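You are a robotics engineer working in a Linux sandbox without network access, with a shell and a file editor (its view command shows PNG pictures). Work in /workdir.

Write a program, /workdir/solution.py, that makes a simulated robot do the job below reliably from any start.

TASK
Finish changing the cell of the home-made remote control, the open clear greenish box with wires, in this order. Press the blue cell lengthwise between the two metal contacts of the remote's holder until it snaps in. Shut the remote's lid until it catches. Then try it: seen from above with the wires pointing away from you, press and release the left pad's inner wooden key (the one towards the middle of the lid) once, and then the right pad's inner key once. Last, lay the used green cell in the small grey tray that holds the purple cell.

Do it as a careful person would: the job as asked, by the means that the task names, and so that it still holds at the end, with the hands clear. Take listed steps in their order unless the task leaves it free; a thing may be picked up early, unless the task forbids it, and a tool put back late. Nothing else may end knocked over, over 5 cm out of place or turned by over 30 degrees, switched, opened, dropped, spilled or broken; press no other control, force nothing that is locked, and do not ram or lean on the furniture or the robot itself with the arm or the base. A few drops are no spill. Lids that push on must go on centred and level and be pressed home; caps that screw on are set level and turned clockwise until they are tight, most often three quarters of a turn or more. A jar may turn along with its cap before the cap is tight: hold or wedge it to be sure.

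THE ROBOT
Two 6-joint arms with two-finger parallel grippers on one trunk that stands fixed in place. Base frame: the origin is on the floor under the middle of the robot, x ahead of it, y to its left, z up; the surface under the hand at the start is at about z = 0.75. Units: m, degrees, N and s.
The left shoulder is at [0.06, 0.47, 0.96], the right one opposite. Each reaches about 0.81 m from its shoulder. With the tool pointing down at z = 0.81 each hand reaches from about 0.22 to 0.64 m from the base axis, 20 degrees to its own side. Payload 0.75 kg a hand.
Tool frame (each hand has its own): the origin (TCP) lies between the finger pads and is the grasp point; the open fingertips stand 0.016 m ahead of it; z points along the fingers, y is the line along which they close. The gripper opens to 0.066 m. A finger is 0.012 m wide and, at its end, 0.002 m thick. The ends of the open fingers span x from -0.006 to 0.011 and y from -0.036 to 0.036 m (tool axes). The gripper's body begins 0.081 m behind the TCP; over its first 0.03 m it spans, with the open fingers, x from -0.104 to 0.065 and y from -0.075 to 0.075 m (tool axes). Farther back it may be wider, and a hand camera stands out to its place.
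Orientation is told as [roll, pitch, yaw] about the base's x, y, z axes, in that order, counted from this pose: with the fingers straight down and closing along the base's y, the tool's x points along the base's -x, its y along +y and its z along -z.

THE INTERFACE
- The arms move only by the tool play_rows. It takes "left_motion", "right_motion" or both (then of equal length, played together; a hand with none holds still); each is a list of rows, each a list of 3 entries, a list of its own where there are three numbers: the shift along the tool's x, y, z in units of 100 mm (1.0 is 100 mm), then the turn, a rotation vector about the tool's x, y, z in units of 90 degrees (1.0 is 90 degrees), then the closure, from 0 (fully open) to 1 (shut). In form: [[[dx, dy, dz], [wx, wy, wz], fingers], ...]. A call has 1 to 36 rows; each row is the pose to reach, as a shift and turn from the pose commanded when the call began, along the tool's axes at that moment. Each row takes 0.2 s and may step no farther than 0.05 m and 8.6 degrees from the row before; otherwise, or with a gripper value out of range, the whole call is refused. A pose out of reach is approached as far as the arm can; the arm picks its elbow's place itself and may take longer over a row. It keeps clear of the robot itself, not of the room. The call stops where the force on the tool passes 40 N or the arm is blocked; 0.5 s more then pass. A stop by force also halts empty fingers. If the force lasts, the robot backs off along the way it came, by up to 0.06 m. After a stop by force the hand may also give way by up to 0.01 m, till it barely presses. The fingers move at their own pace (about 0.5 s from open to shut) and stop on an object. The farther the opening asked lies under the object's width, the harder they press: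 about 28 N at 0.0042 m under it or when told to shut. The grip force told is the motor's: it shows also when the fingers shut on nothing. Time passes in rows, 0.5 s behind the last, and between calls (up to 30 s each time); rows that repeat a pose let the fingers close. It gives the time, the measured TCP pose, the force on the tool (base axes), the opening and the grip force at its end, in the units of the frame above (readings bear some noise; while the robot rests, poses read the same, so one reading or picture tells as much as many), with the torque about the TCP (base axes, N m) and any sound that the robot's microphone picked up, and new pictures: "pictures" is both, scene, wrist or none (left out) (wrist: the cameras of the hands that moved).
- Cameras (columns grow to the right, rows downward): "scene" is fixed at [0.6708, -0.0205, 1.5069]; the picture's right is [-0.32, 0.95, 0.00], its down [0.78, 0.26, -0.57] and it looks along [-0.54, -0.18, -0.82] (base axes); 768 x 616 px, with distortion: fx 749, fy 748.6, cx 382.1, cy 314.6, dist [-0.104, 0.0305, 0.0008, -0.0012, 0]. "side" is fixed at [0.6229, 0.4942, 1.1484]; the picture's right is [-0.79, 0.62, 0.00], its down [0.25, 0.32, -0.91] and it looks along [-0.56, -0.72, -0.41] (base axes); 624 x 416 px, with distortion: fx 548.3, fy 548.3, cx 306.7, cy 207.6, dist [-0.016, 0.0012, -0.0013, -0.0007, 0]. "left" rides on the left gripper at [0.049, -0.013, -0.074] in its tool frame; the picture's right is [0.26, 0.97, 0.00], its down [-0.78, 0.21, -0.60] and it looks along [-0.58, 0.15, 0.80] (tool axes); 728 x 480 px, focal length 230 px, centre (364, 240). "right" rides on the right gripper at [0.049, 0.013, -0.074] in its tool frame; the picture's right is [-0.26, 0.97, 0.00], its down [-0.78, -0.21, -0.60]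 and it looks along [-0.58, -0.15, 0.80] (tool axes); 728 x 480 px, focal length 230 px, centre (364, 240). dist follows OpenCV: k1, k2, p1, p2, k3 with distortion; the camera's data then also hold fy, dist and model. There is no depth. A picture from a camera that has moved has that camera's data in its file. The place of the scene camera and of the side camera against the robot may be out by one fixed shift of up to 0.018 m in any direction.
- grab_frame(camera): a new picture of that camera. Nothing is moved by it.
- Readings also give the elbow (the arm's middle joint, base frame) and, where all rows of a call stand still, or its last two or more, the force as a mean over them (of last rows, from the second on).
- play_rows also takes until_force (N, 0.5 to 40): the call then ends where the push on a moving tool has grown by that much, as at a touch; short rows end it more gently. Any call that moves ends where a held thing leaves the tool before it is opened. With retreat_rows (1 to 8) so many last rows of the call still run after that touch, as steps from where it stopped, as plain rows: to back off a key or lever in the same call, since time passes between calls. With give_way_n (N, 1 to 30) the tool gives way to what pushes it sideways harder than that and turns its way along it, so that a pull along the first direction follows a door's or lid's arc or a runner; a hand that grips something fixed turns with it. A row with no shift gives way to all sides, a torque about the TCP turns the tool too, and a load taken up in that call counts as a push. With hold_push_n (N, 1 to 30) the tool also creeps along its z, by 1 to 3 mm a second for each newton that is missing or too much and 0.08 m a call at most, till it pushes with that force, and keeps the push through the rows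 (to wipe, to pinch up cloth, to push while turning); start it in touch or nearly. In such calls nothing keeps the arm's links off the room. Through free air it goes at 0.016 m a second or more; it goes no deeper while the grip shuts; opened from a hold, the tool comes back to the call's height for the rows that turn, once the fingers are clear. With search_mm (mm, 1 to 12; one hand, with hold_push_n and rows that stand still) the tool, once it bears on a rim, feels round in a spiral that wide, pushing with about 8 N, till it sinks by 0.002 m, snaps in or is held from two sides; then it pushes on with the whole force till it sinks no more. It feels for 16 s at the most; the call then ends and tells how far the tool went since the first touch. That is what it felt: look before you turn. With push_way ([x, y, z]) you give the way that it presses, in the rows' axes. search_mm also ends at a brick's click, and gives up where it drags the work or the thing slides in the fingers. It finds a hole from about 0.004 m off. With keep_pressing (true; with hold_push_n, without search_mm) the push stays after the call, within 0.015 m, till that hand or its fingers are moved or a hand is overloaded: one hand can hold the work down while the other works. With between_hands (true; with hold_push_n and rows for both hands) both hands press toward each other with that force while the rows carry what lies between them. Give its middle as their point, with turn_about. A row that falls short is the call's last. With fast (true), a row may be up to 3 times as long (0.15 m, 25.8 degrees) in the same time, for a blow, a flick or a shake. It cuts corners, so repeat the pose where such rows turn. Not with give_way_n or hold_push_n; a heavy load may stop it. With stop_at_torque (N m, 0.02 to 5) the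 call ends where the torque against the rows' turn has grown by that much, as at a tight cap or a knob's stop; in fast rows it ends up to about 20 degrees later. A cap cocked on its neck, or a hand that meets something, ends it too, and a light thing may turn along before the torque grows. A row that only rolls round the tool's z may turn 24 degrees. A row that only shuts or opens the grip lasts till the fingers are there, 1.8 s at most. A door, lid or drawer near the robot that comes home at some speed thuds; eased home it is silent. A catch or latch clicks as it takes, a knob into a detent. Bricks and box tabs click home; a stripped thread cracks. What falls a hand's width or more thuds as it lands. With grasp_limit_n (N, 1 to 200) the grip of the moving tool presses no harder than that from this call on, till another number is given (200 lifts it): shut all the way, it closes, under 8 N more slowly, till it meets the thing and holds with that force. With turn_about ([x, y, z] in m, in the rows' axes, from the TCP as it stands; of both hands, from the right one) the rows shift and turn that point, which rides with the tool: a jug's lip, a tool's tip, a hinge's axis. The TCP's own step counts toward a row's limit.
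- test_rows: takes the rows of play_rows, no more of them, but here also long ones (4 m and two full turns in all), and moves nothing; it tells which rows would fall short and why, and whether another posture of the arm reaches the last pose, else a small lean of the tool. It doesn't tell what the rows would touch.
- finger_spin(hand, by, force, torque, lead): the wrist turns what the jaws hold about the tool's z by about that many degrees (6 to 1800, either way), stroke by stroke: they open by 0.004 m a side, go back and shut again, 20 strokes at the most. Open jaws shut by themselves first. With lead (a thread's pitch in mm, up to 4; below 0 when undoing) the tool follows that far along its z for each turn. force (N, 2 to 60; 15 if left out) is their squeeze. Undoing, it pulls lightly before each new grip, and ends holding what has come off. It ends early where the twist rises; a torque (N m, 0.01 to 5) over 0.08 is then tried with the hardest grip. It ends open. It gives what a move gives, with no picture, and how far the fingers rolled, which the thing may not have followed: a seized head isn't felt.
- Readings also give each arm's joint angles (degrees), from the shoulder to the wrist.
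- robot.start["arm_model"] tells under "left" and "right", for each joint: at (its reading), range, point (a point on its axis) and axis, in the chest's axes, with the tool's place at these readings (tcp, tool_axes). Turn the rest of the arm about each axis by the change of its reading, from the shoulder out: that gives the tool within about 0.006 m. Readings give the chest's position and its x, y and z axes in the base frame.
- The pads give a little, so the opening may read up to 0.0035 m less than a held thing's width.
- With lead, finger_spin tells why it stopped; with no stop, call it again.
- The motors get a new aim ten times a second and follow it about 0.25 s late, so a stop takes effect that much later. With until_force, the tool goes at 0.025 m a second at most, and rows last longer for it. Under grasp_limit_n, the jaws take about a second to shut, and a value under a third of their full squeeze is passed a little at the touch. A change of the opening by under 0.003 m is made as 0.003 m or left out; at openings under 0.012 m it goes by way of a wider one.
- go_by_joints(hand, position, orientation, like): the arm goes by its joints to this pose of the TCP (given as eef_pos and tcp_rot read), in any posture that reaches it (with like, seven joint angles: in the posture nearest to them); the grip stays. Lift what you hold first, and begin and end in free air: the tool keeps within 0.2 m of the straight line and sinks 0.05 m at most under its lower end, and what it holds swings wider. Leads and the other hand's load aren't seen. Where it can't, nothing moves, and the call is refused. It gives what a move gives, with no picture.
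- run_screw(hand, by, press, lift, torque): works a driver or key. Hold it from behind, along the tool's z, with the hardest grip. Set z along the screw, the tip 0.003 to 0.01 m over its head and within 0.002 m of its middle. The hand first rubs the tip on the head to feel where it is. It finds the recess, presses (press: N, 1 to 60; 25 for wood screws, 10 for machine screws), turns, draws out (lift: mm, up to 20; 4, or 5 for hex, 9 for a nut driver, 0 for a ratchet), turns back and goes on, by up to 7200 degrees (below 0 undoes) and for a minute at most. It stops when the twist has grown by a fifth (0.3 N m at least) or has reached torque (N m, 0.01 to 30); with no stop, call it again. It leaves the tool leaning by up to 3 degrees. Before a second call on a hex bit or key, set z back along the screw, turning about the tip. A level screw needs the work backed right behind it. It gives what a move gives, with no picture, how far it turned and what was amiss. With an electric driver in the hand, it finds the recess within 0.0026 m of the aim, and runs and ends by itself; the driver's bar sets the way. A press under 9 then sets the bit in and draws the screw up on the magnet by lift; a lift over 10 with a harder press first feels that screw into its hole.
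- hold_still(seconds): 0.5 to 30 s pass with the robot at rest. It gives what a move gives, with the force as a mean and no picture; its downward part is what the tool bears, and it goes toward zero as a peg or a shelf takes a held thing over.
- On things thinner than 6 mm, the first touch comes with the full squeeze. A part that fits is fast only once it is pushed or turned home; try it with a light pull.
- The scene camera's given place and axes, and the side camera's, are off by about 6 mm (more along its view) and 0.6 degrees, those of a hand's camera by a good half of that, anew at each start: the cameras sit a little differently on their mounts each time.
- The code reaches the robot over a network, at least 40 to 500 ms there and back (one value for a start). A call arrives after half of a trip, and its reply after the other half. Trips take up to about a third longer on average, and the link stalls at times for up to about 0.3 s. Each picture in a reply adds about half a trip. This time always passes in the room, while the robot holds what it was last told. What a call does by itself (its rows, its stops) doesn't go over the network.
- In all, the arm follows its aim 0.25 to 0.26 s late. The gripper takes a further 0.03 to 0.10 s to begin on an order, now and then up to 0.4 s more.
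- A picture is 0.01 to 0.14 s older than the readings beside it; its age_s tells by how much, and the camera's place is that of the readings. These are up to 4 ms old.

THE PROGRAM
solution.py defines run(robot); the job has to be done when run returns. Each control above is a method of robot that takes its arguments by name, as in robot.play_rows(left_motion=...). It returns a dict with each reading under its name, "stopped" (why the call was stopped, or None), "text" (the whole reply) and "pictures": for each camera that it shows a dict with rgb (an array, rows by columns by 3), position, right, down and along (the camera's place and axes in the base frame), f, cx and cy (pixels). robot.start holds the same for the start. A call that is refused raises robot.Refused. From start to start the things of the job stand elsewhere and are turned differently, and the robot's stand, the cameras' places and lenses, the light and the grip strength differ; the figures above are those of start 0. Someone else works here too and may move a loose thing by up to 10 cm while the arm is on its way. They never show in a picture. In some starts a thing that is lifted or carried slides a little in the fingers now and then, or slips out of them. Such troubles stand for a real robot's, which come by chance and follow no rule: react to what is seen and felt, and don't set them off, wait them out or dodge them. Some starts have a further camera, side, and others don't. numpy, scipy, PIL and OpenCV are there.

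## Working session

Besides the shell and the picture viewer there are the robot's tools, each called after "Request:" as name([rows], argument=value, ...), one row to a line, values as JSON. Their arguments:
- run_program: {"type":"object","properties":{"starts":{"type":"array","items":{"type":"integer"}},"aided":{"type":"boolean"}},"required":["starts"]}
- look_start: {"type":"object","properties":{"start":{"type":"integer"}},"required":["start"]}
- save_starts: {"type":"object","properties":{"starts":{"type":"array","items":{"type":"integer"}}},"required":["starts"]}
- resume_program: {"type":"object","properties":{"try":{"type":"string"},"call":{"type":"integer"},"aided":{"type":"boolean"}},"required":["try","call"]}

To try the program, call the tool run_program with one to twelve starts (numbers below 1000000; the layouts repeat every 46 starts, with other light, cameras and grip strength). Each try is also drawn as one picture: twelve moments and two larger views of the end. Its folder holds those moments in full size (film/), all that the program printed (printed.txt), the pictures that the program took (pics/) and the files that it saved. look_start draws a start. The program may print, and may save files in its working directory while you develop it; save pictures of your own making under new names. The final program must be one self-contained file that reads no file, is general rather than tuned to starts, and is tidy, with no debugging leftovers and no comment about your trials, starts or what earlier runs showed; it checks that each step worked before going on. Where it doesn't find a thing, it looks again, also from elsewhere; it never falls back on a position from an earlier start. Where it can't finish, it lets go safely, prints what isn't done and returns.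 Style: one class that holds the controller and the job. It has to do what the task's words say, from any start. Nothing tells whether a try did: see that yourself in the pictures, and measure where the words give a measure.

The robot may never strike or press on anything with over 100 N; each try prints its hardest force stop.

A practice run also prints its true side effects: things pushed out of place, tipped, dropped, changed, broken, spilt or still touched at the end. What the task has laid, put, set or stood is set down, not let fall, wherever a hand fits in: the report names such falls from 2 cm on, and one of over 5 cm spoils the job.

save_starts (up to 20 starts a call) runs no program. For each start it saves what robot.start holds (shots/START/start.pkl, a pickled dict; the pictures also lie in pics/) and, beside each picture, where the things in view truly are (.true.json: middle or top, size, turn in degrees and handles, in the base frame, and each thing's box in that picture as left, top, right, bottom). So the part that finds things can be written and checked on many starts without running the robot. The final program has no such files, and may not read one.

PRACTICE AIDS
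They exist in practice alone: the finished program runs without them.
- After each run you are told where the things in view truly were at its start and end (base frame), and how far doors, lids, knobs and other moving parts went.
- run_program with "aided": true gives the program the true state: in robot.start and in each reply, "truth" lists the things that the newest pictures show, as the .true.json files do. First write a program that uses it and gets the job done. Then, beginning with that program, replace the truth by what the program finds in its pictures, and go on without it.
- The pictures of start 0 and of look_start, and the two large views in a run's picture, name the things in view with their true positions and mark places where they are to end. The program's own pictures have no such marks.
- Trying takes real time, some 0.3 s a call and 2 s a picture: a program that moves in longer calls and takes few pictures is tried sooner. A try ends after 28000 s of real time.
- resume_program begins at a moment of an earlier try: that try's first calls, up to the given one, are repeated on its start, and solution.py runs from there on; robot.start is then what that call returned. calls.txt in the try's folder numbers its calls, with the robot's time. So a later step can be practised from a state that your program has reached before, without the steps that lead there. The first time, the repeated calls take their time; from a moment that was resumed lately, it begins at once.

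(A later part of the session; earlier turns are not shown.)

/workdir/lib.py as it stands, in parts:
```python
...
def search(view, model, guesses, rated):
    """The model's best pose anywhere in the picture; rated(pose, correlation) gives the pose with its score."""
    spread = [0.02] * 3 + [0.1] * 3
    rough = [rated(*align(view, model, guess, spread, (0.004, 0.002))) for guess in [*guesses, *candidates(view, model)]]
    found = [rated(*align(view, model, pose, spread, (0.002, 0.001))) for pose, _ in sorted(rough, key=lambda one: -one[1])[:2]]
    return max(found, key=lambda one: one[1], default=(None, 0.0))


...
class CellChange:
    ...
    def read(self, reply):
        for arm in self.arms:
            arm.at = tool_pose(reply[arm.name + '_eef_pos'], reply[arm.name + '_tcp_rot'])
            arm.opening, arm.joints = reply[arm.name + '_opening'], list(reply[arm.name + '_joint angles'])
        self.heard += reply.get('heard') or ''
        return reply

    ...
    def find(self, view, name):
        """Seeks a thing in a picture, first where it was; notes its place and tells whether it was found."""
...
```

```bash
cd /workdir; grep -n -E "lower|insert|HELD|FREE|measured|plan|SETBACK|push|held |press_cell|!!" runs/055_start63/log.txt | cut -c1-210 | head -120; cat src/38_models.py
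```

```text
22:   plan right total 1.1 here 0.0 side 1.0 off 0 pitch 4 roll 0
27:     held 13 [0.97] 0.0125 [ 2.4  0.1 -7.8] 2.8 taken [ 2.2  0.  -6.3] 1.9
28:insert right t=56/38
29: lower right remote t=56/38
40:   HELD-3.5 2.5,0.7,21.0 11d tip11 T1.8,22
43:   HELD-3.5 0.5,1.6,23.8 10d tip14 T-1.2,24
46:   HELD-3.5 -1.4,1.7,21.8 8d tip12 T-1.8,22
49:   HELD-3.5 -1.1,0.9,21.3 7d tip12 T-1.8,22
52:   HELD+0.5 -0.1,0.8,19.1 1d tip10 T-0.8,20
55:   HELD-2.5 -1.2,1.3,20.7 0d tip12 T-1.4,21
58:   FREE True 0.1
64:   measured 0.98 [ -0.  -22.3  14.3] [ 55.8   0.6 -13. ]
65:SETBACK 94.4 RuntimeError('the blue cell lies askew on the holder')
81:   plan left total 2.2 here 2.9 side 1.0 off 0 pitch 0 roll 0
90:   measured 0.9 [ -0.8 -22.2  14.5] [ 56.    0.8 -12.3]
97:     held 42 [1.0] 0.0125 [-0.3  0.1 -1.7] 1.9 taken [-0.9  0.  -1.9] 2.4
99:   FREE False 0.0
103:   FREE True -0.4
104:SETBACK 161.8 RuntimeError('the cell sticks in the holder')
124:   plan left total 1.8 here 2.3 side 1.0 off 0 pitch 0 roll 0
131:   measured 0.92 [  0.7 -23.   13.2] [ 55.3  -0.4 -14.9]
144:     held 60 [0.86] 0.0125 [-3.8  0.3 -0.4] 1.6 taken [-1.8  0.  -0.1] 3.4
146:   FREE False -0.0
150:   FREE True -0.3
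151:SETBACK 251.7 RuntimeError('the cell sticks in the holder')
173:   plan left total 1.8 here 2.2 side -1.0 off 0 pitch 4 roll 0
181:   measured 0.89 [ -0.4 -21.8  13.9] [ 55.9   0.2 -12.6]
187:     held 76 [0.96] 0.0125 [ 2.5  0.1 -1.1] 7.2 taken [ 1.9  0.  -1.4] 6.0
189:   FREE False -0.0
193:   FREE True 0.1
194:SETBACK 332.1 RuntimeError('the cell sticks in the holder')
215:   plan left total 1.8 here 2.4 side -1.0 off 0 pitch 4 roll 0
224:   measured 0.91 [  0.6 -22.6  13.4] [ 55.4  -1.2 -14.7]
235:     held 93 [0.79] 0.0125 [1.9 0.2 0.2] 5.8 taken [ 2.3  0.  -0.4] 6.1
237:   FREE False -0.0
241:   FREE True -0.2
242:SETBACK 405.4 RuntimeError('the cell sticks in the holder')
263:   plan left total 1.9 here 2.4 side 1.0 off 0 pitch 0 roll 0
271:   measured 0.91 [  0.8 -22.3  12.5] [ 55.4  -2.2 -14.6]
284:     held 111 [0.91] 0.0125 [-3.9  0.3  0.2] 0.0 taken [-1.5  0.   0.2] 3.3
286:   FREE True 4.8
287:     held 112 [0.91] 0.0125 [-3.9  0.1 -0.4] 1.3 taken [-1.5  0.   0.2] 3.3
288:insert left t=482/364
289: lower left remote t=482/364
294:  !! 493.2 stopped in row 9 (left hand): the held thing left the tool; the commanded pose is now the measured one {'stopped in row 9 (left hand)': 'the held thing left the tool; the commanded pose is now th
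295:SETBACK 494.2 RuntimeError('the left arm was stopped (stopped in row 9 (left hand): the held thing left the tool; the commanded pose is now the measured one)')
309:   plan left total 2.2 here 2.5 side 1.0 off 1 pitch 8 roll 0
316:   measured 0.98 [ 12.5 -20.4  15.7] [55.2  5.2 14.6]
330:  !! 547.9 stopped in row 3 (left hand): the held thing left the tool; the commanded pose is now the measured one {'stopped in row 3 (left hand)': 'the held thing left the tool; the commanded pose is now th
331:SETBACK 548.9 RuntimeError('the left arm was stopped (stopped in row 3 (left hand): the held thing left the tool; the commanded pose is now the measured one)')
350:   plan left total 3.3 here 3.7 side 1.0 off 0 pitch 4 roll -10
359:   measured 0.95 [ 12.6 -19.9  15.7] [54.6  6.4 16.3]
367:     held 142 [0.91] 0.0125 [-1.1  0.2 -1.6] 2.9 taken [-1.8 -0.  -1.5] 4.5
369:   FREE True 0.4
370:     held 143 [0.96] 0.0125 [-1.2  0.2 -1.3] 3.8 taken [-1.8 -0.  -1.5] 4.5
371:insert left t=616/462
372: lower left remote t=616/462
381:   HELD-3.5 0.6,1.0,16.0 13d tip11 T0.1,16
384:   HELD-3.5 -0.4,0.9,15.7 12d tip11 T-0.8,16
387:   HELD-2.5 -0.4,0.4,15.8 0d tip12 T-0.9,16
390:   FREE True -0.1
396:   measured 1.0 [  0.  -21.9  15.7] [57.3 -1.3 -1.2]
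397:press_cell 12 t=643/490
403:  !! 655.0 None {'heard': 'snap'}
404:   push 12 'snap' lean 10
427:  !! 718.9 None {'heard': 'click'}
428:   push 10 'click' lean 19
435:  !! 736.7 None {'heard': 'click, click'}
442:  !! 750.8 None {'heard': 'click, click'}
456:   plan left total 0.0 here 0.0 side 1.0 off 0 pitch 0 roll 0
462:     held 184 [0.86] 0.0125 [-0.2 -0.1 -6.8] 0.1 taken [-0.1  0.  -5.8] -0.0
463:lower left tray t=795/609
KEY, LID_EDGE, LID_HAZE, BLUE = (210, 176, 124), (160, 162, 140), (94, 94, 72), (35, 96, 190)
KEYS = ((-24, -13.4, -4.2, 14), (17.4, 27, -2.1, 15), (-40.7, -23.3, 13.8, 24.7), (26.8, 43.7, 15.4, 25.2),
        (-40.8, -23.9, -12.8, -2.7), (26.1, 42.1, -12.2, -2.8), (-52.1, -41.5, -1, 14.4), (43.1, 52.6, -2.6, 14.4))
LID_PARTS = parts_of([(*key, 24, 24.6, KEY, None) for key in KEYS], [
    (0.7, LID_EDGE, rim_of(-49.2, 47.3, -37.1, 32.9, 19.3)), (0.6, LID_EDGE, rim_of(-45.9, 47.3, -33.7, 29.8, 19.9)),
    *[(0.7, LID_EDGE, [(x, -35, 20), (x, 31.5, 20)]) for x in (-16.2, -13.4, 16.3)]])
CELL_PARTS = parts_of([], [(11.6, BLUE, [(-23.9, -22.3, 10.4), (22.7, -22.3, 10.4)])])

TRAY_RIM, TRAY_WALL, TRAY_FLOOR = (153, 163, 166), (76, 81, 85), (116, 125, 126)
PURPLE, PRINT, PURPLE_AT = (140, 92, 195), (199, 181, 220), mm(0, 24.5, 11.2)
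TRAYS = [model_of(  # the purple cell may lie anywhere along its slot
    box_corners(-46, 46, -41, 41, 0, 14),
    parts_of([(-41.7, 41.7, -37.8, 37.8, 0, 2.6, TRAY_WALL, None), (-38, 38, -26.8, 26.8, 0, 2.9, TRAY_FLOOR, None)],
             [*[(2.7, TRAY_RIM, [(-37.2, y, 7.7), (37.2, y, 7.7)]) for y in (-11.3, 11.3)],
              (12.8, PURPLE, [(x - 22.8, 24.5, 11.2), (x + 21.7, 24.5, 11.2)])]),
    parts_of([], [(2.5, TRAY_RIM, rim_of(-40.5, 40.5, -35.6, 35.6, 13, 9.3)),
                  *[(1.9, PRINT, [(x - 14.6, y, 15.5), (x + 15.4, y, 15.5)]) for y in (22.7, 28)]])) for x in (0, -10, 10)]

HINGE, SEAT, CATCH = mm(0, -37.7, 14), mm(0.2, -22.2, 9), mm(2, 26, 20)
INNER_KEYS = {'left': mm(-18.2, 5, 20), 'right': mm(21.7, 6.5, 20)}
# Shifts from the left pad's inner key to bare places on the lid; they are mirrored for the right pad.
BRACES = [mm(x, y, 0) for x, y in ((-9, -28), (1, -29), (11, -25), (19, -17), (22, -7), (21, 1), (20, 10), (16, 18), (11, 21))]
LID_OPEN, LID_AJAR = np.radians(121), 1.0
LID_DEPTH, LID_THICKNESS, LID_SHADOW = mm(70.7, 6, 98)
TIP_FLOOR, LAID_HEIGHT, GUIDED_HEIGHT, DIP = 0.0118, 0.0152, 0.0205, np.radians(13)

# The ridges that no lead may cross; the point that a lead bends round; how far inside its crossings it is pinched, as a
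# share of their spread; the fingers' height and widest gap for that; and the places to leave it, one for each try.
CLEARINGS = {
    'remote': SimpleNamespace(
        ridges=[mm((x, y, 14), (to_x, to_y, 14)) for x, y, to_x, to_y in (
            (-48.7, -34, -48.7, 30), (-46, 32, -8, 32), (10, 32, 45, 32), (47.3, 30, 47.3, -34))],
        source=mm(0, -15, 14), inward=0.3, least_spread=0.015, height=0.0142, gap=0.062,
        asides=mm((60, 95, 14), (75, 80, 14), (45, 110, 14))),
    'tray': SimpleNamespace(
        ridges=[mm((-21, y, 8), (21, y, 8)) for y in (-11.3, 11.3)],
        source=mm(0, 0, 8), inward=0, least_spread=0, height=0.01, gap=0.025,
        asides=mm((80, 0, 8), (90, -20, 8), (90, 20, 8)))}

# Where a cell is brought: its places, the heights above them at which the hand looks again, how far it keeps from the
# lid while it is high, how near it has to come, how low the fingers may go, and how far they open.
BERTHS = {
    'remote': SimpleNamespace(
        places=[rigid(SEAT + mm(0, 0, 12))], lifts=mm(22, 12, 5, 0), lead=mm(0, 20, 0),
        tolerance=mm(2, 1.6, 1.4), floor=0.012, gap=0.019),
    'tray': SimpleNamespace(
        places=[rigid(mm(0, -0.5, 12), (0, 0, yaw)) for yaw in (0, np.pi)], lifts=mm(28, 14, 0), lead=0,
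        tolerance=mm(5, 2.5, 3), floor=0, gap=0.019)}


def on_holder(cell):
    """Whether a cell (remote's frame) can be pressed home; with one end on top of a contact it would wedge."""
    return cell[0, 0] > 0.96 and abs(cell[2, 0]) < 0.15 and all(np.abs(cell[:3, 3] - SEAT) < mm(5, 4, 13))


def leads_over(view, place, ridges):
    """Points where a lead lies across these pale ridges of a thing; it shows as a dark or coloured gap in them."""
    gaps, lines = [], [np.linspace(a, b, int(norm(b - a) / 0.0005)) for a, b in ridges]
    for points in lines:
        across = np.outer(mm(-0.8, -0.4, 0, 0.4, 0.8), np.cross((0, 0, 1), unit(points[-1] - points[0])))
        pixels = project(view, carry(inv(view.pose) @ place, points[:, None] + across))
        pale = uniform_filter1d(sample(view.rgb[..., :2].min(2), pixels).max(1), 5)
        gaps.append(np.c_[points, pale][sample(view.free, pixels).min(1) > 0.99])
    gaps = np.vstack(gaps)
    return gaps[gaps[:, 3] < 0.52 * np.median(gaps[:, 3]), :3]


def lid_pose(angle):
    """Takes points of the shut lid to where they are when it is open by angle."""
    return turned(np.eye(4), (angle, 0, 0), HINGE)


def lid_point(angle, radius, out):
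    """A point between the two pads, so far from the hinge and so far out from the lid's underside."""
    return carry(lid_pose(angle), HINGE + (CATCH[0], radius, out))


def remote_model(lid):
    """The remote with its lid open by this angle; once that is nearly shut, the cell is in its holder."""
    hull, layers = box_corners(-51, 49.5, -40, 35, 0, 14), [BOX_PARTS]
    if lid < LID_AJAR:
        hull = np.vstack([hull, carry(lid_pose(lid), box_corners(-53, 53, -6, 28, 26, 27))])
        layers = [(*BOX_PARTS[:2], 0.6 * BOX_PARTS[2] + 0.4 * np.array(LID_HAZE)), CELL_PARTS]
    return model_of(hull, *layers, (carry(lid_pose(lid), LID_PARTS[0]), *LID_PARTS[1:]))
```

```bash
cd /workdir; cat src/50_plan.py; sed -n 20,58p runs/055_start63/log.txt | cut -c1-200
```

```text
# ---------------------------------------------------------------- room for the hand, and ways to hold a cell

def lattice(xs, ys, zs):
    return np.stack(np.meshgrid(xs, ys, zs), -1).reshape(-1, 3) / 1000


OPEN_GAP, PICK_GAP, LOOSE_GAP, PRESS_GAP, LEAST_CHANGE = 0.066, 0.023, 0.0159, 0.006, 0.0033
HOVER, CARRY_HEIGHT, GRIP_DEPTH = 0.105, 0.038, 0.0048
IN_SIGHT = mm(30, 0, 58)  # a point of the tool's frame that its camera sees well
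GRIPPER = [ConvexHull(corners).equations for corners in (
    *(mm(*hull) for hull in FINGER_HULLS), box_corners(-104, 65, -15, 64, -140, -81), box_corners(25, 75, -15, 27, -95, -55))]
BODY = np.vstack([box_corners(-104, 65, -75, 75, -111, -81), box_corners(25, 75, -37, 37, -95, -55)])
CARRIED = ConvexHull(box_corners(-30, 40, -15, 1, 4, 20)).equations
PLATFORM = lattice([200], np.arange(-400, 401, 12), [800, 830])
BOX_POINTS = np.vstack([lattice(np.linspace(-49, 48, 14), [-3, 9, 21, 33], [15]), lattice([-49, 48], [-37, -29, -21, -12], [14])])
LID_POINTS = np.vstack([lattice(np.linspace(-49, 48, 14), np.linspace(-30, 33, 9), [14, 20]),
                        *(lattice(key[:2], key[2:], [26]) for key in KEYS)])
GRIPS = [rigid((offset, 0, 0), (0, pitch, 0)) @ tip_at((0, 0, -GRIP_DEPTH), (side, 0, 0))
         for side in (1, -1) for offset in mm(0, -10, 10) for pitch in np.radians(range(-28, 29, 4))]
ROLLS = np.radians(range(-30, 31, 5))


def clearance(pose, gap, obstacles, hulls=GRIPPER):
    """About the least distance between the hand and the points."""
    points = (obstacles - pose[:3, 3]) @ pose[:3, :3]
    points[:, 1] = np.abs(points[:, 1]) - gap / 2
    return min((points @ hull[:, :3].T + hull[:, 3]).max(1).min() for hull in hulls)


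def overreach(arm, pose):
    return (max(0, stretch(arm, pose) - 0.95) / 0.014) ** 2


def strain(arm, pose):
    """Nothing for a pose well within the arm's range, and about one where it nears the end of its length or roll."""
    return overreach(arm, pose) + (max(0, abs(joints_of(arm, pose)[5]) - 2.5) / 0.15) ** 2


def holding(place, grip, roll):
    """The tool's pose for a grip on a cell at place, with the hand rolled about the cell."""
    return place @ rigid(turn=(roll, 0, 0)) @ grip


def easiest_roll(arm, place, grip, gap, obstacles):
    """How awkward a grip on a cell at place is at its best, and the roll for that."""
    best = (np.inf, 0.0)
    for roll in sorted(ROLLS, key=abs):
        pose = holding(place, grip, roll)
        cost = (roll / 0.3) ** 2 + (grip[0, 2] / 0.4) ** 2 + (carry(grip, TIP)[0] / 0.012) ** 2
        cost += strain(arm, pose) if cost < best[0] else 0
        cost += (max(0, 0.009 - clearance(pose, gap, obstacles)) / 0.005) ** 2 if cost < best[0] else 0
        best = min(best, (cost, roll))
    return best


def fingertips(pose, gap):
    return carry(pose, np.vstack([finger_points(FINGER_HULLS[0][:4], gap, side) for side in (1, -1)]))


def lowest_tip(pose, gap):
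    """The lowest corner of the fingertips, or the middle of several that are about as low."""
    corners = fingertips(pose, gap)
    weights = np.exp((corners[:, 2].min() - corners[:, 2]) / 0.001)
    return weights @ corners / weights.sum()


def braced(key, brace, side, height, lean):
    """The tool's pose in the remote with one finger on the lid at key + brace and the other that high over the lid at key.

    The hand leans about the line through both fingertips.
    """
    line = unit((0, 0, height) - brace)
    pose = rigid(turn=lean * line) @ frame((0, 0, 0), line[2] * line - (0, 0, 1), np.cross(brace, (0, 0, side)))
    return rigid(key + 1.04 * brace - lowest_tip(pose, norm(brace))) @ pose


def rocking(arm, place, key, brace, side):
    """Braced poses that lower the free finger onto the key. The hand leans away from the shoulder as far as its reach
    needs, and more at first, so that the shoulder never has to rise."""
    outward = np.sign(np.cross(place[:3, :3] @ brace, arm.shoulder - place[:3, 3])[2])
    poses, lean, shoulder = [], 0.21, np.inf
    for height in np.linspace(0.0015, 0.0085, 7):
        for lean in np.arange(lean, 0.85, 0.004):
            pose = braced(key, brace, side, height, outward * lean)
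            if stretch(arm, place @ pose) < PRESS_STRETCH and joints_of(arm, place @ pose)[1] < shoulder - 0.001:
                break
        poses, shoulder = [pose] + poses, joints_of(arm, place @ pose)[1]
    return poses


def easiest_rocking(arm, place, key):
    """The fingers' gap and the poses in the remote that press a key with little lean and well clear of the other keys."""
    tops = [lattice(np.linspace(*top[:2], 6), np.linspace(*top[2:], 6), [26]) for top in KEYS]
    others = np.vstack(sorted(tops, key=lambda top: norm(top.mean(0) - key))[1:])

    def cost(option):
        gap, poses = option
        first, last = place @ poses[0], place @ poses[-1]
        near = max(0, 0.006 - min(clearance(pose, gap, others) for pose in poses[:5]))
        low = max(0, TABLE + 0.04 - carry(first, BODY)[:, 2].min())
        turn = abs(joints_of(arm, first)[5] - joints_of(arm, arm.at)[5])
        awkward = (norm(first[:2, 2]) / 0.4) ** 2 + strain(arm, first) + strain(arm, last) + 0.05 * turn
        return awkward + (near / 0.003) ** 2 + (low / 0.015) ** 2

    braces = np.array(BRACES) * (-np.sign(key[0]), 1, 1)
    return min(((norm(brace), rocking(arm, place, key, brace, side)) for brace in braces for side in (1, -1)), key=cost)


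def over_rails(hand, gap):
    """How far a hand (remote's frame) may still sink before its fingers meet the holder's rails."""
    return fingertips(hand, gap)[:, 2].min() - TIP_FLOOR


def detours(start, end, centre):
    """Ways from start to end, all as complex numbers, that keep at a distance from centre."""
    start, end = start - centre, end - centre
    turn = np.angle(end / start)
    for sweep in (turn, turn - np.sign(turn) * 2 * np.pi):
        for radius in (0.1, 0.13):
            first, last = (np.arccos(min(1, radius / abs(point))) for point in (start, end))
            angles = np.arange(max(first, 0.45), abs(sweep) - last, 0.45)
            arc = np.minimum(radius, abs(start) * (1 + 0.6 * angles)) * np.exp(1j * (np.angle(start) + np.sign(sweep) * angles))
            yield centre + np.r_[start, arc, end]


def route(arm, goal, gap, obstacles, lid):
    """Goals that lead to goal clear of the obstacles: straight, round the point lid or, last of all, over it."""
    straight = way_between(arm, arm.at, goal, 0.003)
    ways = [[]] + [[rigid((0, 0, lift)) @ straight[int(share * len(straight))] for share in (0.1, 0.9)] for lift in (0.04, 0.09)]
    for spots in detours(*(complex(*point[:2]) for point in (arm.at[:3, 3], goal[:3, 3], lid))):
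        lengths = np.cumsum(np.abs(np.diff(spots)))
        poses = [straight[int(length / (lengths[-1] + 1e-6) * len(straight))] for length in lengths[:-1]]
        ways.append([rigid((spot.real - pose[0, 3], spot.imag - pose[1, 3], 0)) @ pose for spot, pose in zip(spots[1:], poses)])

    def cost(goals):
        poses = np.array(way_through(arm, arm.at, goals, 0.012))
        room = np.array([clearance(pose, gap, obstacles, GRIPPER + [CARRIED] * bool(arm.held)) for pose in poses])
        climb = poses[:, 2, 3].max() - max(arm.at[2, 3], goal[2, 3])
        tight = (np.maximum(0, 0.022 - room) / 0.01) ** 2 + (np.maximum(0, 0.004 - room) / 0.002) ** 2
        lean = norm(poses[:, :2, 2], axis=1).max()
        return tight.sum() + 0.06 * len(poses) + (lean / 0.35) ** 4 + climb * (400 if arm.held else 40)

    return min(([leaned(arm, pose) for pose in way] + [goal] for way in ways), key=cost)


     groove 8 axis [-0. -1.] 0.26
pick blue t=41/29
   plan right total 1.1 here 0.0 side 1.0 off 0 pitch 4 roll 0
   9 right blue [1.0] 0.0s d[-1.3 -0.3  0.1] tip[ 1.4  1.6 95.1]
   10 right blue [0.98] 0.0s d[-0.6  0.   0.7] tip[ 1.3  0.4 44.1]
   11 right blue [0.91] 0.0s d[-0.4 -0.1  1.4] tip[-0.1  1.6 14.3]
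   12 right blue [0.85] 0.0s d[-0.4 -1.1  2.1] tip[-2.   2.  -6.3]
     held 13 [0.97] 0.0125 [ 2.4  0.1 -7.8] 2.8 taken [ 2.2  0.  -6.3] 1.9
insert right t=56/38
 lower right remote t=56/38
     move right 61.5 6 err [ 3.1 -3.  -0.8] str 0.940 lean 15
     move right 64.2 6 err [ 0.9 -3.8 -9.2] str 0.915 lean 22
     move right 65.8 1 err [-0.  -1.  -4.5] str 0.903 lean 23
   17 right remote [0.77] 0.1s d[-2.7 -4.7  1.3] tip[ 3.  -1.4 29.3] cell[ 3.  -2.7 37.1] [ 1.  14.9] true[ 2.7 -2.4 37. ] lid 120 rc [428  38] 9
   18 right remote [0.76] 0.1s d[ 1.1 -0.   0.1] tip[  1.7 -21.8  23.9] cell[  1.9 -22.5  31.5] [ 0.3 12.8] true[  0.7 -21.4  32. ] lid 120 rc [428  38] 9
   19 right remote [0.75] 0.1s d[ 0.1  0.2 -0. ] tip[  4.7 -21.9  17.5] cell[  4.8 -22.5  25.1] [ 0.2 12.8] true[  3.6 -21.8  26. ] lid 120 rc [428  38] 9
   20 right remote [0.75] 0.1s d[-0.2 -0.3  0.4] tip[  6.2 -20.3  13. ] cell[  6.4 -20.9  20.8] [ 0.3 12.8] true[  5.9 -20.2  21. ] lid 120 rc [428  38] 9
   21 right remote [0.75] 0.1s d[ 0.   0.  -0.1] tip[  6.1 -20.6  14. ] cell[  6.4 -21.2  21.8] [-0.  12.4] true[  5.9 -20.2  22. ] lid 120 rc [428  38] 9
     move right 75.2 3 err [-1.2  0.2 -0.8] str 0.924 lean 18
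   22 right remote [0.75] 0.1s d[ 0.3 -0.2 -0.1] tip[  2.  -20.9  13.2] cell[  2.5 -21.4  20.8] [ 0.1 11.1] true[  1.8 -20.5  22. ] lid 120 rc [428  38] 9
   HELD-3.5 2.5,0.7,21.0 11d tip11 T1.8,22
     move right 77.2 3 err [0.4 1.2 1.8] str 0.927 lean 16
   23 right remote [0.75] 0.1s d[ 0.1 -0.2  0.1] tip[ -0.1 -20.1  16. ] cell[  0.5 -20.5  23.6] [-0.2 10.1] true[ -1.2 -20.1  24. ] lid 121 rc [428  38] 9
   HELD-3.5 0.5,1.6,23.8 10d tip14 T-1.2,24
     move right 79.3 3 err [-1.1  1.2 -0.4] str 0.930 lean 15
   24 right remote [0.74] 0.1s d[-1.6 -0.1 -0.3] tip[ -2.1 -20.   14. ] cell[ -1.4 -20.3  21.5] [0.1 8.6] true[ -1.8 -19.9  22. ] lid 121 rc [426  38] 8
   HELD-3.5 -1.4,1.7,21.8 8d tip12 T-1.8,22
     move right 81.4 3 err [-0.1 -0.1 -0.5] str 0.933 lean 14
   25 right remote [0.75] 0.1s d[-3.1 -0.9 -0. ] tip[ -2.  -20.9  13.5] cell[ -1.2 -21.1  20.9] [0.2 7.6] true[ -1.8 -19.9  22. ] lid 121 rc [423  37] 8
   HELD-3.5 -1.1,0.9,21.3 7d tip12 T-1.8,22
     move right 83.3 2 err [-1.9  0.3 -1.5] str 0.956 lean 8
   26 right remote [0.73] 0.1s d[-1.5 -0.3 -0.2] tip[ -1.9 -21.   11.5] cell[ -2.1 -21.   17.2] [0.4 3.9] true[ -0.8 -20.1  20. ] lid 121 rc [421  37] 8
   HELD+0.5 -0.1,0.8,19.1 1d tip10 T-0.8,20
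     move right 85.1 2 err [-1.1  1.   0.5] str 0.958 lean 7
   27 right remote [0.74] 0.1s d[-1.8 -0.4 -0.1] tip[ -3.1 -20.6  13.2] cell[ -3.1 -20.6  19. ] [1.1 2.9] true[ -1.4 -20.   21. ] lid 122 rc [419  37] 7
   HELD-2.5 -1.2,1.3,20.7 0d tip12 T-1.4,21
 leave_in_remote right t=85/73
   28 right remote [0.76] 0.1s d[-0.6  1.  -5. ] tip[ -3.5 -22.4  24.1] lid 122 rc [419  38] 7
   FREE True 0.1
```

```bash
cd /workdir; python ins.py 045 048 050 052 053 054 055
```

```text
055_57 n15 met +1.7,-0.7,19.2 tip13 T1.7,20 rel 0.9,-2.5,17.5 -1d tip12 T0.9,19 L5 s-1 o0 p0 r0 ok z15 t4
055_58 n3 met +0.8,-0.3,19.6 tip14 T2.2,20 rel 0.1,0.6,17.5 -1d tip12 T0.5,18 L5 s1 o0 p0 r5 ok z14 t-5
045_22 n3 met -0.5,0.6,20.4 tip13 T-1.4,28 rel 1.5,0.8,17.7 1d tip11 T-1.5,26 L23 s-1 o1 p8 r-5 ok z14 t4
053_77 n4 met --0.8,0.9,19.8 tip12 T-2.0,20 rel 0.0,2.5,17.8 1d tip11 T-0.3,18 L7 s1 o0 p0 r0 ok z14 t-1
054_16 n5 met +1.3,2.9,22.4 tip17 T1.5,21 rel -0.1,0.3,18.0 -0d tip12 T1.1,17 L23 s-1 o-2 p-23 r0 ok z15 t-0
053_49 n11 met -0.9,2.0,18.5 tip10 T-1.2,20 rel 1.2,1.7,18.4 1d tip11 T-1.5,20 L14 s-1 o1 p12 r0 ok z14 t-0
055_60 n5 met +2.5,0.1,21.2 tip14 T1.7,21 rel 1.5,0.6,18.4 -1d tip11 T-0.0,18 L7 s1 o0 p0 r0 ok z14 t-2
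048_53 n5 met +0.5,2.7,19.1 tip11 T0.9,18 rel -0.3,2.9,18.5 -1d tip11 T0.2,18 L19 s-1 o-1 p-16 r0 ok z14 t2
055_64 n6 met +2.3,1.4,21.6 tip15 T1.9,22 rel 1.3,1.7,18.6 -1d tip12 T0.6,19 L8 s1 o0 p0 r0 ok z14 t-4
053_114 n5 met -1.1,0.3,19.7 tip14 T-1.9,27 rel 1.4,-1.2,18.7 2d tip14 T-1.2,25 L24 s-1 o1 p8 r-5 ok z14 t4
054_101 n4 met --1.6,0.7,21.7 tip15 T-2.2,21 rel -0.3,2.5,18.7 0d tip12 T-0.7,18 L21 s1 o1 p16 r0 ok z14 t-1
054_123 n5 met --2.3,-1.6,23.7 tip15 T-2.6,25 rel -0.5,1.4,18.8 1d tip11 T-1.6,20 L4 s1 o0 p0 r0 ok z14 t-1
048_55 n4 met --1.4,1.2,21.3 tip14 T-1.2,21 rel -0.2,0.7,18.9 0d tip12 T-1.2,19 L22 s1 o1 p16 r0 ok z14 t-1
045_4 n4 met --1.0,-1.4,21.2 tip13 T-1.4,21 rel -0.3,-0.7,19.0 1d tip12 T-1.3,19 L5 s1 o0 p0 r0 ok z14 t-1
054_114 n4 met --1.4,-2.0,22.9 tip16 T-3.4,28 rel -0.1,-2.1,19.3 1d tip13 T-1.4,26 L25 s-1 o0 p4 r0 ok z14 t3
053_22 n3 met -0.3,-0.5,19.0 tip12 T-1.3,26 rel 0.8,0.7,19.4 2d tip13 T-1.6,27 L19 s-1 o1 p8 r-5 ok z14 t2
048_51 n4 met +1.0,0.7,21.8 tip15 T1.8,23 rel 0.3,0.2,19.5 -1d tip13 T1.1,20 L6 s1 o0 p0 r0 ok z14 t-3
045_31 n5 met --1.4,-1.6,22.1 tip14 T-1.7,25 rel -0.0,0.9,19.7 1d tip12 T-0.8,22 L7 s-1 o0 p0 r0 ok z14 t3
048_50 n4 met --1.2,-3.2,24.0 tip14 T-2.6,24 rel -0.2,-1.9,20.0 1d tip11 T-1.4,20 L6 s1 o0 p0 r0 ok z14 t-2
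055_63 n6 met --1.1,0.9,21.3 tip12 T-1.8,22 rel -1.2,1.3,20.7 0d tip12 T-1.4,21 L7 s1 o0 p4 r0 BAD z14 t-13
048_52 n3 met -3.2,0.7,16.8 tip9 T3.0,16 rel 3.8,1.7,20.8 1d tip13 T3.4,21 L23 s1 o1 p16 r0 BAD z15 t13
048_52 n4 met -3.4,2.4,18.5 tip11 T4.1,18 rel 3.8,2.6,21.0 1d tip14 T4.1,20 L28 s1 o2 p20 r0 BAD z15 t13
045_16 n7 met +4.0,5.4,23.3 tip16 T5.2,22 rel 2.9,3.4,21.1 -1d tip14 T3.6,20 L23 s-1 o-2 p-23 r0 BAD z13 t14
054_160 n7 met --3.2,-0.3,21.0 tip12 T-1.2,26 rel -2.7,-0.5,21.7 1d tip13 T-1.1,26 L20 s-1 o1 p12 r-5 ok z14 t-3
048_49 n4 met --4.1,0.4,22.2 tip10 T-1.5,22 rel -5.5,1.3,22.9 1d tip11 T-2.8,23 L13 s-1 o1 p12 r0 BAD z15 t-13
41 all; 16 low
```

```bash
cd /workdir; cat > dep.py <<'E'
import sys,glob,re
rows=[]
for r in sys.argv[1:]:
  for d in sorted(glob.glob(f'runs/{r}*')):
    try: L=open(d+'/log.txt').read().split('\n')
    except: continue
    col=None; tips=[]; first=None
    for i,l in enumerate(L):
        s=l.strip()
        if s.startswith('pick '): col=s.split()[1]; tips=[]; first=None; rel=None
        if col and first is None and ' tip[' in l and f' {col} ' in l: tips.append(re.search(r'tip\[([^\]]*)\]',l).group(1).split())
        if col and first is None and s.startswith('held '):
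            v=re.findall(r'\[([^\]]*)\]',l); first=(v[1].split(),v[2].split())
            if tips:
                rel='';slid=''
                for m in L[i:]:
                    if m.strip().startswith('pick '): break
                    if 'HELD' in m: rel=m.split()[1].split(',')[2]+' '+m.split()[3]
                    if 'SETBACK' in m: slid=m[m.find('Error')+7:][:28]; break
                    if 'press_cell' in m: break
                rows.append((float(first[1][2]),f"{d[5:8]}_{d[14:]} {col} n{len(tips)} taken {first[1][2]} then {first[0][2]} rel {rel} {slid}"))
for z,r in sorted(rows):
    if 'blue' in r or 'slid' in r or 'left' in r: print(r)
E
python dep.py 045 048 050 053 054 055
```

```text
048_49 blue n4 taken -10.2 then -10.2 rel 22.9 tip11 the blue cell lies askew on 
048_53 blue n4 taken -9.9 then -9.9 rel  
055_60 blue n4 taken -7. then -6.9 rel 18.4 tip11 
048_50 blue n4 taken -6.9 then -7.8 rel 20.0 tip11 
053_68 blue n4 taken -6.9 then -7.4 rel  
053_49 blue n5 taken -6.7 then -7.2 rel 18.4 tip11 
048_48 blue n5 taken -6.6 then -7.2 rel  
053_52 blue n4 taken -6.6 then -6.8 rel  
054_160 blue n4 taken -6.6 then -7.7 rel 21.7 tip13 
045_4 blue n4 taken -6.5 then -7.1 rel 19.0 tip12 
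054_123 blue n5 taken -6.3 then -7.2 rel 18.8 tip11 
055_63 blue n4 taken -6.3 then -7.8 rel 20.7 tip12 the blue cell lies askew on 
045_16 blue n4 taken -6.1 then -6.3 rel 21.1 tip14 the blue cell lies askew on 
048_51 blue n4 taken -6.1 then -7.1 rel 19.5 tip13 
045_39 blue n4 taken -5.9 then -6.8 rel 16.1 tip11 
045_31 blue n4 taken -5.8 then -7.5 rel 19.7 tip12 
054_114 blue n4 taken -5.8 then -6.5 rel 19.3 tip13 
055_64 blue n4 taken -5.5 then -6.1 rel 18.6 tip12 
054_68 blue n4 taken -5.4 then -4.4 rel 16.3 tip12 
048_48 blue n4 taken -5.3 then -5.2 rel 17.1 tip12 
053_77 blue n5 taken -5.1 then -6.2 rel 17.8 tip11 
055_58 blue n4 taken -5.1 then -5.9 rel 17.5 tip12 
048_53 blue n4 taken -5. then -5. rel 18.5 tip11 
048_52 blue n5 taken -4.9 then -5.1 rel  
054_16 blue n4 taken -4.9 then -5.5 rel 18.0 tip12 
054_16 blue n4 taken -4.9 then -5.8 rel  
055_57 blue n4 taken -4.8 then -5.2 rel 17.5 tip12 
055_59 blue n4 taken -4.8 then -5. rel 16.0 tip11 
053_114 blue n4 taken -4.7 then -5.3 rel 18.7 tip14 
053_68 blue n5 taken -4.7 then -4.8 rel 17.4 tip13 
048_46 blue n5 taken -4.5 then -5.3 rel 17.2 tip12 
048_52 blue n4 taken -4.5 then -4.5 rel 20.8 tip13 the blue cell lies askew on 
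045_22 blue n4 taken -4.3 then -6.3 rel 17.7 tip11 
045_38 blue n4 taken -4.3 then -4.2 rel 17.0 tip13 
053_31 blue n5 taken -4.2 then -5.3 rel 16.2 tip11 
055_61 blue n4 taken -4.2 then -4.3 rel 17.1 tip11 
053_22 blue n4 taken -4. then -5.5 rel 19.4 tip13 
048_55 blue n4 taken -3.9 then -4.6 rel 18.9 tip12 
045_16 blue n5 taken -3.8 then -4.9 rel  
053_52 blue n5 taken -3.8 then -3.9 rel 15.1 tip8 
048_52 blue n4 taken -3.7 then -3.8 rel 21.0 tip14 the blue cell lies askew on 
048_54 blue n5 taken -3.7 then -4.5 rel 16.6 tip11 
055_65 blue n5 taken -3.7 then -4.3 rel 15.4 tip11 
054_101 blue n4 taken -3.4 then -4.1 rel 18.7 tip12 
048_47 blue n4 taken -2.9 then -2.9 rel 17.2 tip12 
048_49 blue n1 taken -2. then -2.5 rel 16.2 tip12 
055_63 blue n1 taken -1.9 then -1.7 rel  the cell sticks in the holde
055_63 blue n1 taken -1.5 then -1.6 rel 15.8 tip12 
055_63 blue n1 taken -1.4 then -1.1 rel  the cell sticks in the holde
048_52 blue n1 taken -0.6 then 0.5 rel  the remote has moved out of 
055_63 blue n1 taken -0.4 then 0.2 rel  the cell sticks in the holde
055_63 blue n1 taken -0.1 then -0.4 rel  the cell sticks in the holde
055_63 blue n1 taken 0.2 then 0.2 rel  the left arm was stopped (st
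045_16 blue n1 taken 1.9 then 1.3 rel 17.4 tip11 
```

```bash
cd /workdir; cat ed.py; cat res.py; grep -n "GRIP_DEPTH" src/*; grep -n "" runs/055_start63/calls.txt | sed -n 1,5p; sed -n 58,104p runs/055_start63/log.txt | cut -c1-190
```

```text
def sub(path,old,new,count=1):
    s=open('/workdir/'+path).read(); assert s.count(old)>=1,(path,old[:60]); assert count!=1 or s.count(old)==1,('many',old[:60]); open('/workdir/'+path,'w').write(s.replace(old,new))
def between(path,a,b,new):
    s=open('/workdir/'+path).read(); i=s.index(a); j=s.index(b,i+1) if b else len(s); open('/workdir/'+path,'w').write(s[:i]+new+s[j:])

def resumed(robot,run,loaded,lid=LID_OPEN):
    """controller for a resumed try: camera mounts and lags from the earlier run's log"""
    global J
    now=robot.start; s=int(run.split('start')[-1]); L=pickle.load(open(f'/workdir/runs/{run}/log.pkl','rb'))
    fake=SimpleNamespace(start=pickle.load(open(f'/workdir/shots/{s}/start.pkl','rb')))
    J=Dbg(fake); J.robot=robot; J.read(now); J.loaded=loaded; J.lid=lid
    v=[v for v in L['pics'] if v.t<=now['t']+.01][-1]; J.places={**v.known,**v.found}; J.truth=dict(v.truth)
    for a,b in zip(J.arms,L['arms']):
        a.mount,a.lag=b.mount,b.lag; a.closure=1-a.opening/OPEN_GAP; a.parked=abs(a.at[1,3])>.4
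        if v.cam==a.name and v.held: a.held=SimpleNamespace(**v.held); a.closure=1
        J.take_over(a)
    J.hand=next((a for a in J.arms if a.name==v.cam),None)
    return J
def run(robot):
    t=round(robot.start['t'])
    try: scenario(robot,t)
    finally: J.say('END',J.t); J.save()
src/50_plan.py:8:HOVER, CARRY_HEIGHT, GRIP_DEPTH = 0.105, 0.038, 0.0048
src/50_plan.py:18:GRIPS = [rigid((offset, 0, 0), (0, pitch, 0)) @ tip_at((0, 0, -GRIP_DEPTH), (side, 0, 0))
src/60_job.py:626:        grips = [rigid((0, 0, GRIP_DEPTH + 0.006)) @ grip for grip in GRIPS if abs(carry(grip, TIP)[0]) < 0.005]
1:1 0.9 s go_by_joints
2:2 3.9 s play_rows
3:3 5.3 s play_rows
4:4 5.5 s grab_frame
5:5 7.2 s play_rows
   FREE True 0.1
   29 right remote [0.79] 0.1s d[ 0.3 -1.1 -0.4] tip[-28.5 -20.3  51.4] lid 122 rc [419  38] 7
   29 right blue [0.96] 0.0s d[ 3.5 -1.8 -4.6] tip[-31.8   2.6  33.9]
   cell_in [  0.2 -22.4  14.8] [57.1 -0.1 -5.1] true [ -0.6 -21.1  15. ] 29
     move right 94.4 2 err [-0.9 -0.6  3. ] str 0.942 lean 14
   30 right remote [0.83] 0.1s d[-2.9 -0.  -0.4] tip[-28.6  23.8  49.3] lid 122 rc [419  38] 7
   measured 0.98 [ -0.  -22.3  14.3] [ 55.8   0.6 -13. ]
SETBACK 94.4 RuntimeError('the blue cell lies askew on the holder')
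recover t=94/81
inspect remote t=97/82
     move right 104.8 28 err [-0.6  0.   8.6] str 0.566 lean 0
   31 left remote [0.85] 0.2s d[ 3.2  7.9 -0. ] tip[-16.5  -0.6 105.5] lid 122 rc [419  38] 7
uncover_cell t=109/89
 inspect blue t=109/89
   32 left blue [0.98] 0.0s d[ 2.4  7.6 -8.3] tip[-7.7  8.1 98.4]
find_plus_end left t=113/91
     groove 32 axis [1.  0.2] 0.04
   33 left blue [0.89] 0.0s d[ 3.6 -0.5 -9.4] tip[-18.5   9.7 106.7]
     groove 33 axis [1.  0.1] -0.04
     move left 121.5 17 err [ 1.2  1.5 -4.9] str 0.947 lean 4
   34 left blue [0.98] 0.0s d[-3.9  2.2 15. ] tip[15.3  9.  87.2]
     groove 34 axis [1.  0.2] 0.11
pick blue t=122/97
   plan left total 2.2 here 2.9 side 1.0 off 0 pitch 0 roll 0
 inspect remote t=122/97
     move left 128.2 22 err [-3.2  1.2 -9.9] str 0.931 lean 0
   35 left remote [0.84] 0.1s d[-0.1 -0.6 -0.6] tip[-14.8   7.4  95.9] lid 122 rc [419  38] 7
   36 left remote [0.81] 0.1s d[-2.1 -2.2 -0. ] tip[ 25.4 -13.3  51.7] lid 122 rc [419  38] 7
   36 left blue [0.85] 0.0s d[-2.8 -4.7 -6.7] tip[22.8  6.7 45.5]
   cell_in [  0.6 -22.5   7.8] [57.2  1.6 -2.9] true [ -0.6 -21.1  15. ] 29
     move left 132.4 2 err [-1.6  2.2 -7.6] str 0.920 lean 3
   37 left remote [0.86] 0.1s d[-1.   0.3 -2.3] tip[24.3 34.6 45.8] lid 122 rc [419  38] 7
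   measured 0.9 [ -0.8 -22.2  14.5] [ 56.    0.8 -12.3]
     move left 134.9 5 err [ 1.3 -0.6 -5.3] str 0.934 lean 4
   38 left remote [0.83] 0.1s d[4.1 4.3 1.1] tip[ 15.4 -21.3 108.2] lid 122 rc [419  38] 7
   39 left remote [0.81] 0.1s d[-1.2 -2.3 -0. ] tip[ 11.8 -17.   60.4] lid 122 rc [419  38] 7
   40 left remote [0.77] 0.1s d[-1.1 -1.3  0.6] tip[  4.  -17.9  30.5] lid 122 rc [419  38] 7
   41 left remote [0.72] 0.1s d[-1.2  0.7  0.2] tip[ -0.2 -22.3  12.4] lid 122 rc [418  40] 8
     move left 154.1 4 err [-0.7  2.1 -5.8] str 0.961 lean 8
     held 42 [1.0] 0.0125 [-0.3  0.1 -1.7] 1.9 taken [-0.9  0.  -1.9] 2.4
   42 left remote [0.72] 0.1s d[ 0.9 -0.7  0.1] tip[ -0.1 -21.5  12.5] cell[ -0.1 -21.7  14.3] [  0.7 -11.5] true[  0.  -21.2  21. ] lid 123 rc [419  40] 8
   FREE False 0.0
 leave_in_remote left t=156/126
     move left 159.7 4 err [-1.2  3.1 -5.4] str 0.962 lean 8
   43 left remote [0.74] 0.1s d[-0.9 -2.1 -5.5] tip[  1.2 -20.   20.5] lid 124 rc [417  38] 9
   FREE True -0.4
SETBACK 161.8 RuntimeError('the cell sticks in the holder')
```

```bash
cd /workdir; cat src/10_geometry.py src/40_arm.py; awk '$2>90 && $2<99' runs/055_start63/calls.txt; awk '$2>146 && $2<157' runs/055_start63/calls.txt; ls shots | tr '\n' ' '; cat x23.py | head -30
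```

```text
from colorsys import rgb_to_hsv
from itertools import cycle, islice
from types import SimpleNamespace

import cv2
import numpy as np
from scipy.ndimage import map_coordinates, uniform_filter1d
from scipy.spatial import ConvexHull, cKDTree
from scipy.spatial.transform import Rotation

inv = np.linalg.inv
norm = np.linalg.norm

TABLE = 0.75
WORK_AREA = ((0.17, 0.78), (-0.42, 0.42))


# ---------------------------------------------------------------- poses (4x4, metres, radians)

def rigid(shift=(0, 0, 0), turn=(0, 0, 0)):
    """A pose from a shift and a rotation vector."""
    pose = np.eye(4)
    pose[:3, :3] = cv2.Rodrigues(np.array(turn, float))[0]
    pose[:3, 3] = shift
    return pose


def frame(origin, z, x):
    """The pose with this z axis whose x axis lies nearest to x."""
    pose = rigid(origin)
    y = unit(np.cross(z, x))
    pose[:3, :3] = np.array([np.cross(y, unit(z)), y, unit(z)]).T
    return pose


def carry(pose, points):
    return np.asarray(points, float) @ pose[:3, :3].T + pose[:3, 3]


def rotvec(pose):
    return Rotation.from_matrix(pose[:3, :3]).as_rotvec()


def unit(vector):
    return np.asarray(vector, float) / (norm(vector, axis=-1, keepdims=True) + 1e-12)


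def turned(pose, turn, about):
    """The pose turned by a rotation vector about a point, both in the outer frame."""
    return rigid(about, turn) @ rigid(-np.asarray(about)) @ pose


def mm(*values):
    return np.array(values, float) / 1000


# ---------------------------------------------------------------- arms

HANDS = ('left', 'right')
DOWN = np.diag([-1.0, 1.0, -1.0])
WRIST_TO_TOOL = np.array([[0, 0, 1.0], [0, 1, 0], [-1, 0, 0]])
FULL_STRETCH, MOST_STRETCH, PRESS_STRETCH, EASY_STRETCH = 0.983, 0.971, 0.961, 0.948
STRETCH_STEP, MOST_ROLL = 0.0022, 2.95
STIFFNESS = np.array([250.0, 246.0, 700.0, 115.0, 115.0, 115.0])
# How far friction keeps each joint behind its command, as the joint's angle grows and as it falls.
LAG = np.radians([[-0.15, 0.4, 0.1, -0.2, -0.25, -0.2], [0.15, 2.5, 0.8, 0.2, 0.15, 0.2]])
SHOULDER, INWARD = np.eye(6)[1], np.array([0, -0.5, 1, 0, -0.5, 0])


def tool_pose(position, angles):
    pose = rigid(position)
    pose[:3, :3] = Rotation.from_euler('xyz', angles, degrees=True).as_matrix() @ DOWN
    return pose


def wrist_of(arm, pose):
    return pose[:3, 3] - arm.hand * pose[:3, 2] - arm.shoulder


def stretch(arm, pose):
    return norm(wrist_of(arm, pose)) / (arm.upper + arm.fore)


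def joints_of(arm, pose):
    """Waist, shoulder, elbow and the three wrist angles for a tool pose."""
    x, y, z = wrist_of(arm, pose)
    bend = np.arccos(np.clip((x * x + y * y + z * z - arm.upper ** 2 - arm.fore ** 2) / (2 * arm.upper * arm.fore), -1, 1))
    waist = np.arctan2(y, x)
    pitch = np.arctan2(-z, np.hypot(x, y)) - np.arctan2(arm.fore * np.sin(bend), arm.upper + arm.fore * np.cos(bend))
    w = (rigid(turn=(0, 0, waist)) @ rigid(turn=(0, pitch + bend, 0)))[:3, :3].T @ pose[:3, :3] @ WRIST_TO_TOOL.T
    return np.array([waist, pitch, bend, np.arctan2(w[1, 0], -w[2, 0]), np.arccos(w[0, 0]), np.arctan2(w[0, 1], w[0, 2])])


def pose_of(arm, q):
    pose = rigid(arm.shoulder, (0, 0, q[0])) @ rigid(turn=(0, q[1], 0)) @ rigid((arm.upper, 0, 0), (0, q[2], 0))
    pose = pose @ rigid((arm.fore, 0, 0), (q[3], 0, 0)) @ rigid(turn=(0, q[4], 0)) @ rigid((arm.hand, 0, 0), (q[5], 0, 0))
    pose[:3, :3] = pose[:3, :3] @ WRIST_TO_TOOL
    return pose


def give_of(arm, q, force):
    """How far the joints must be commanded past q for the fingertips to push with this force."""
    tip = carry(pose_of(arm, q), TIP)
    jacobian = np.array([carry(pose_of(arm, q + 1e-5 * step), TIP) - tip for step in np.eye(6)]) / 1e-5
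    return jacobian @ force / STIFFNESS


def leaned(arm, pose, most=MOST_STRETCH, least=0.0, about=TIP):
    """The pose, leaned about a point of the tool till the arm's stretch lies between least and most."""
    about = carry(pose, about)
    for _ in range(14):
        excess = stretch(arm, pose) - np.clip(stretch(arm, pose), least, most)
        if abs(excess) < 1e-6:
            break
        pose = turned(pose, np.clip(3 * excess, -0.08, 0.08) * unit(np.cross(pose[:3, 2], wrist_of(arm, pose))), about)
    return pose


def reachable(arm, pose, most=EASY_STRETCH, about=TIP):
    """The pose, leaned and rolled back as far as the arm needs."""
    pose = leaned(arm, pose, most, about=about)
    roll = joints_of(arm, pose)[5]
    allowed = roll if abs(roll) < MOST_ROLL else np.copysign(MOST_ROLL, joints_of(arm, arm.at)[5])
    return pose @ rigid(turn=(0, 0, allowed - roll))


def tip_at(point, across, along=(0, 0, -1)):
    """The tool pose with its fingertips at point, pointing along, and with its camera on the side across."""
    return frame(point, along, across) @ rigid(-TIP)


def way_between(arm, start, goal, pace):
    """Poses along the straight way, with the wrist's roll kept inside its range."""
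    roll = joints_of(arm, start)[5], joints_of(arm, goal)[5]
    count = int(max(norm(goal[:3, 3] - start[:3, 3]) / pace, abs(roll[1] - roll[0]) / 0.11,
                    norm(rotvec(inv(start) @ goal)) / 0.11)) + 1
    most = max(MOST_STRETCH, stretch(arm, start), stretch(arm, goal)) + 1e-6
    poses = []
    for share in np.arange(1, count + 1) / count:
        between = start + share * (goal - start)
        pose = leaned(arm, frame(between[:3, 3], between[:3, 2], (-1, 0, 0)), most)
        poses.append(pose @ rigid(turn=(0, 0, roll[0] + share * (roll[1] - roll[0]) - joints_of(arm, pose)[5])))
    return poses


def way_through(arm, start, goals, pace):
    poses = [start]
    for goal in goals:
        poses += way_between(arm, poses[-1], goal, pace)
    return poses[1:]


def joint_way(arm, start, end, pace):
    """Poses on the way from one set of joint angles to another."""
    count = int(max(norm(pose_of(arm, end)[:3, 3] - pose_of(arm, start)[:3, 3]) / pace, np.abs(end - start).max() / 0.1)) + 1
    return [pose_of(arm, start + share * (end - start)) for share in np.arange(1, count + 1) / count]


def fine_way(arm, start, goal, span, pace, slack=0.002):
    """A short way that ends with the shoulder going down and the elbow opening, since the hand lands surely only then.

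    For that the tool leans a little, if the stretch is near span already. A rise of the shoulder up to slack is left out.
    """
    onward = min(stretch(arm, start) + STRETCH_STEP, FULL_STRETCH)
    span = onward if abs(span - onward) < 0.012 else span
    start, end = joints_of(arm, start), joints_of(arm, leaned(arm, goal, span, span))
    if end[1] > start[1] - slack:
        return joint_way(arm, start, np.where(SHOULDER, np.maximum(start, end), end), pace)
    above = end - 0.014 * SHOULDER + 0.012 * INWARD
    return joint_way(arm, start, above, pace) + joint_way(arm, above, end, pace / 2)


def lag_of(arm):
    """How far the joints trail their command; what exceeds the elbow's friction is only noise in the command's reach."""
    lag = joints_of(arm, arm.at) - joints_of(arm, arm.aim)
    return lag + (np.clip(lag[2], *arm.lag[:, 2]) - lag[2]) * INWARD


def aims_for(arm, poses):
    """Joint commands that take the tool through the poses, each joint led by the lag that it shows in its direction.

    Also gives how far each joint has gone since it last turned back.
    """
    q, lag = joints_of(arm, arm.at), lag_of(arm)
    travel, aims = np.zeros(6), []
    for pose in poses:
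        step = joints_of(arm, pose) - q
        wanted = np.where(np.abs(step) > 6e-4, np.where(step > 0, *arm.lag), lag)
        if abs(wanted[1] - lag[1]) > 0.015:
            aims.append(q - wanted)
        travel = np.where(travel * step > 0, travel + step, step)
        q, lag = q + step, wanted
        aims.append(q - lag)
    return aims, travel


66 91.0 s play_rows
67 92.2 s play_rows
68 92.5 s grab_frame
69 94.4 s play_rows
70 94.6 s grab_frame
71 97.0 s play_rows
94 148.0 s play_rows
95 148.3 s grab_frame
96 150.1 s play_rows
97 150.3 s grab_frame
98 152.1 s play_rows
99 154.1 s play_rows
100 154.4 s grab_frame
101 156.4 s play_rows
0 1 10 11 12 13 14 15 16 17 18 19 2 20 21 22 23 24 25 26 27 28 29 3 30 31 32 33 34 35 36 37 38 39 4 5 6 7 8 9 

def main(J):
    V=int(os.getcwd().split('start')[-1])//46
    J.prepare()
    for k in range(3):
        arm=J.inspect('remote'); c=leads_over(arm.view,J.places['remote'],CLEARINGS['remote'].ridges)
        if len(c)<2 or k==2: break
        s=np.sign(c[:,0].mean())
        if V==0:
            way=unit((J.places['remote'][:3,:3]@(-s,0.2,0))*(1,1,0)); point=SEAT+mm(-14*s,0,-3)
            arm,side=J.handiest('remote',[point,point+mm(-80*s,10,0)])
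            def goal(lift,step=0): return leaned(arm,rigid(step*way)@J.places['remote']@tip_at(point+(0,0,lift),side))
            J.approach(arm,'remote',goal,(0.06,0.03,0.012,0),mm(5,3,2),0)
            for _ in range(5):
                before=J.places['remote']; J.move(arm,goal(0,0.022),pace=0.005)
                J.places['remote']=rigid(0.012*way)@before; J.track(arm,'remote')
            J.move(arm,goal(0),pace=0.004); J.rise(arm,HOVER)
            continue
        clearing=CLEARINGS['remote']; name='remote'; crossings=c
        middle = (crossings.min(0) + crossings.max(0)) / 2
        way = unit(middle - clearing.source)
        across = np.cross((0, 0, 1), way)
        spread = np.ptp(crossings @ across)
        gap = min(spread + 0.022, clearing.gap)
        grip = (middle - clearing.inward * spread * way) * (1, 1, 0) + (0, 0, clearing.height)
        to,up={1:(mm(45*s,110,0),.03),2:(mm(120*s,60,0),.03),3:(mm(10*s,140,0),.045)}[V]
        to=(to-grip)*(1,1,0)
        arm, side = J.handiest(name, [grip, grip + to], across)
        def goal(lift, out=0.0):
```

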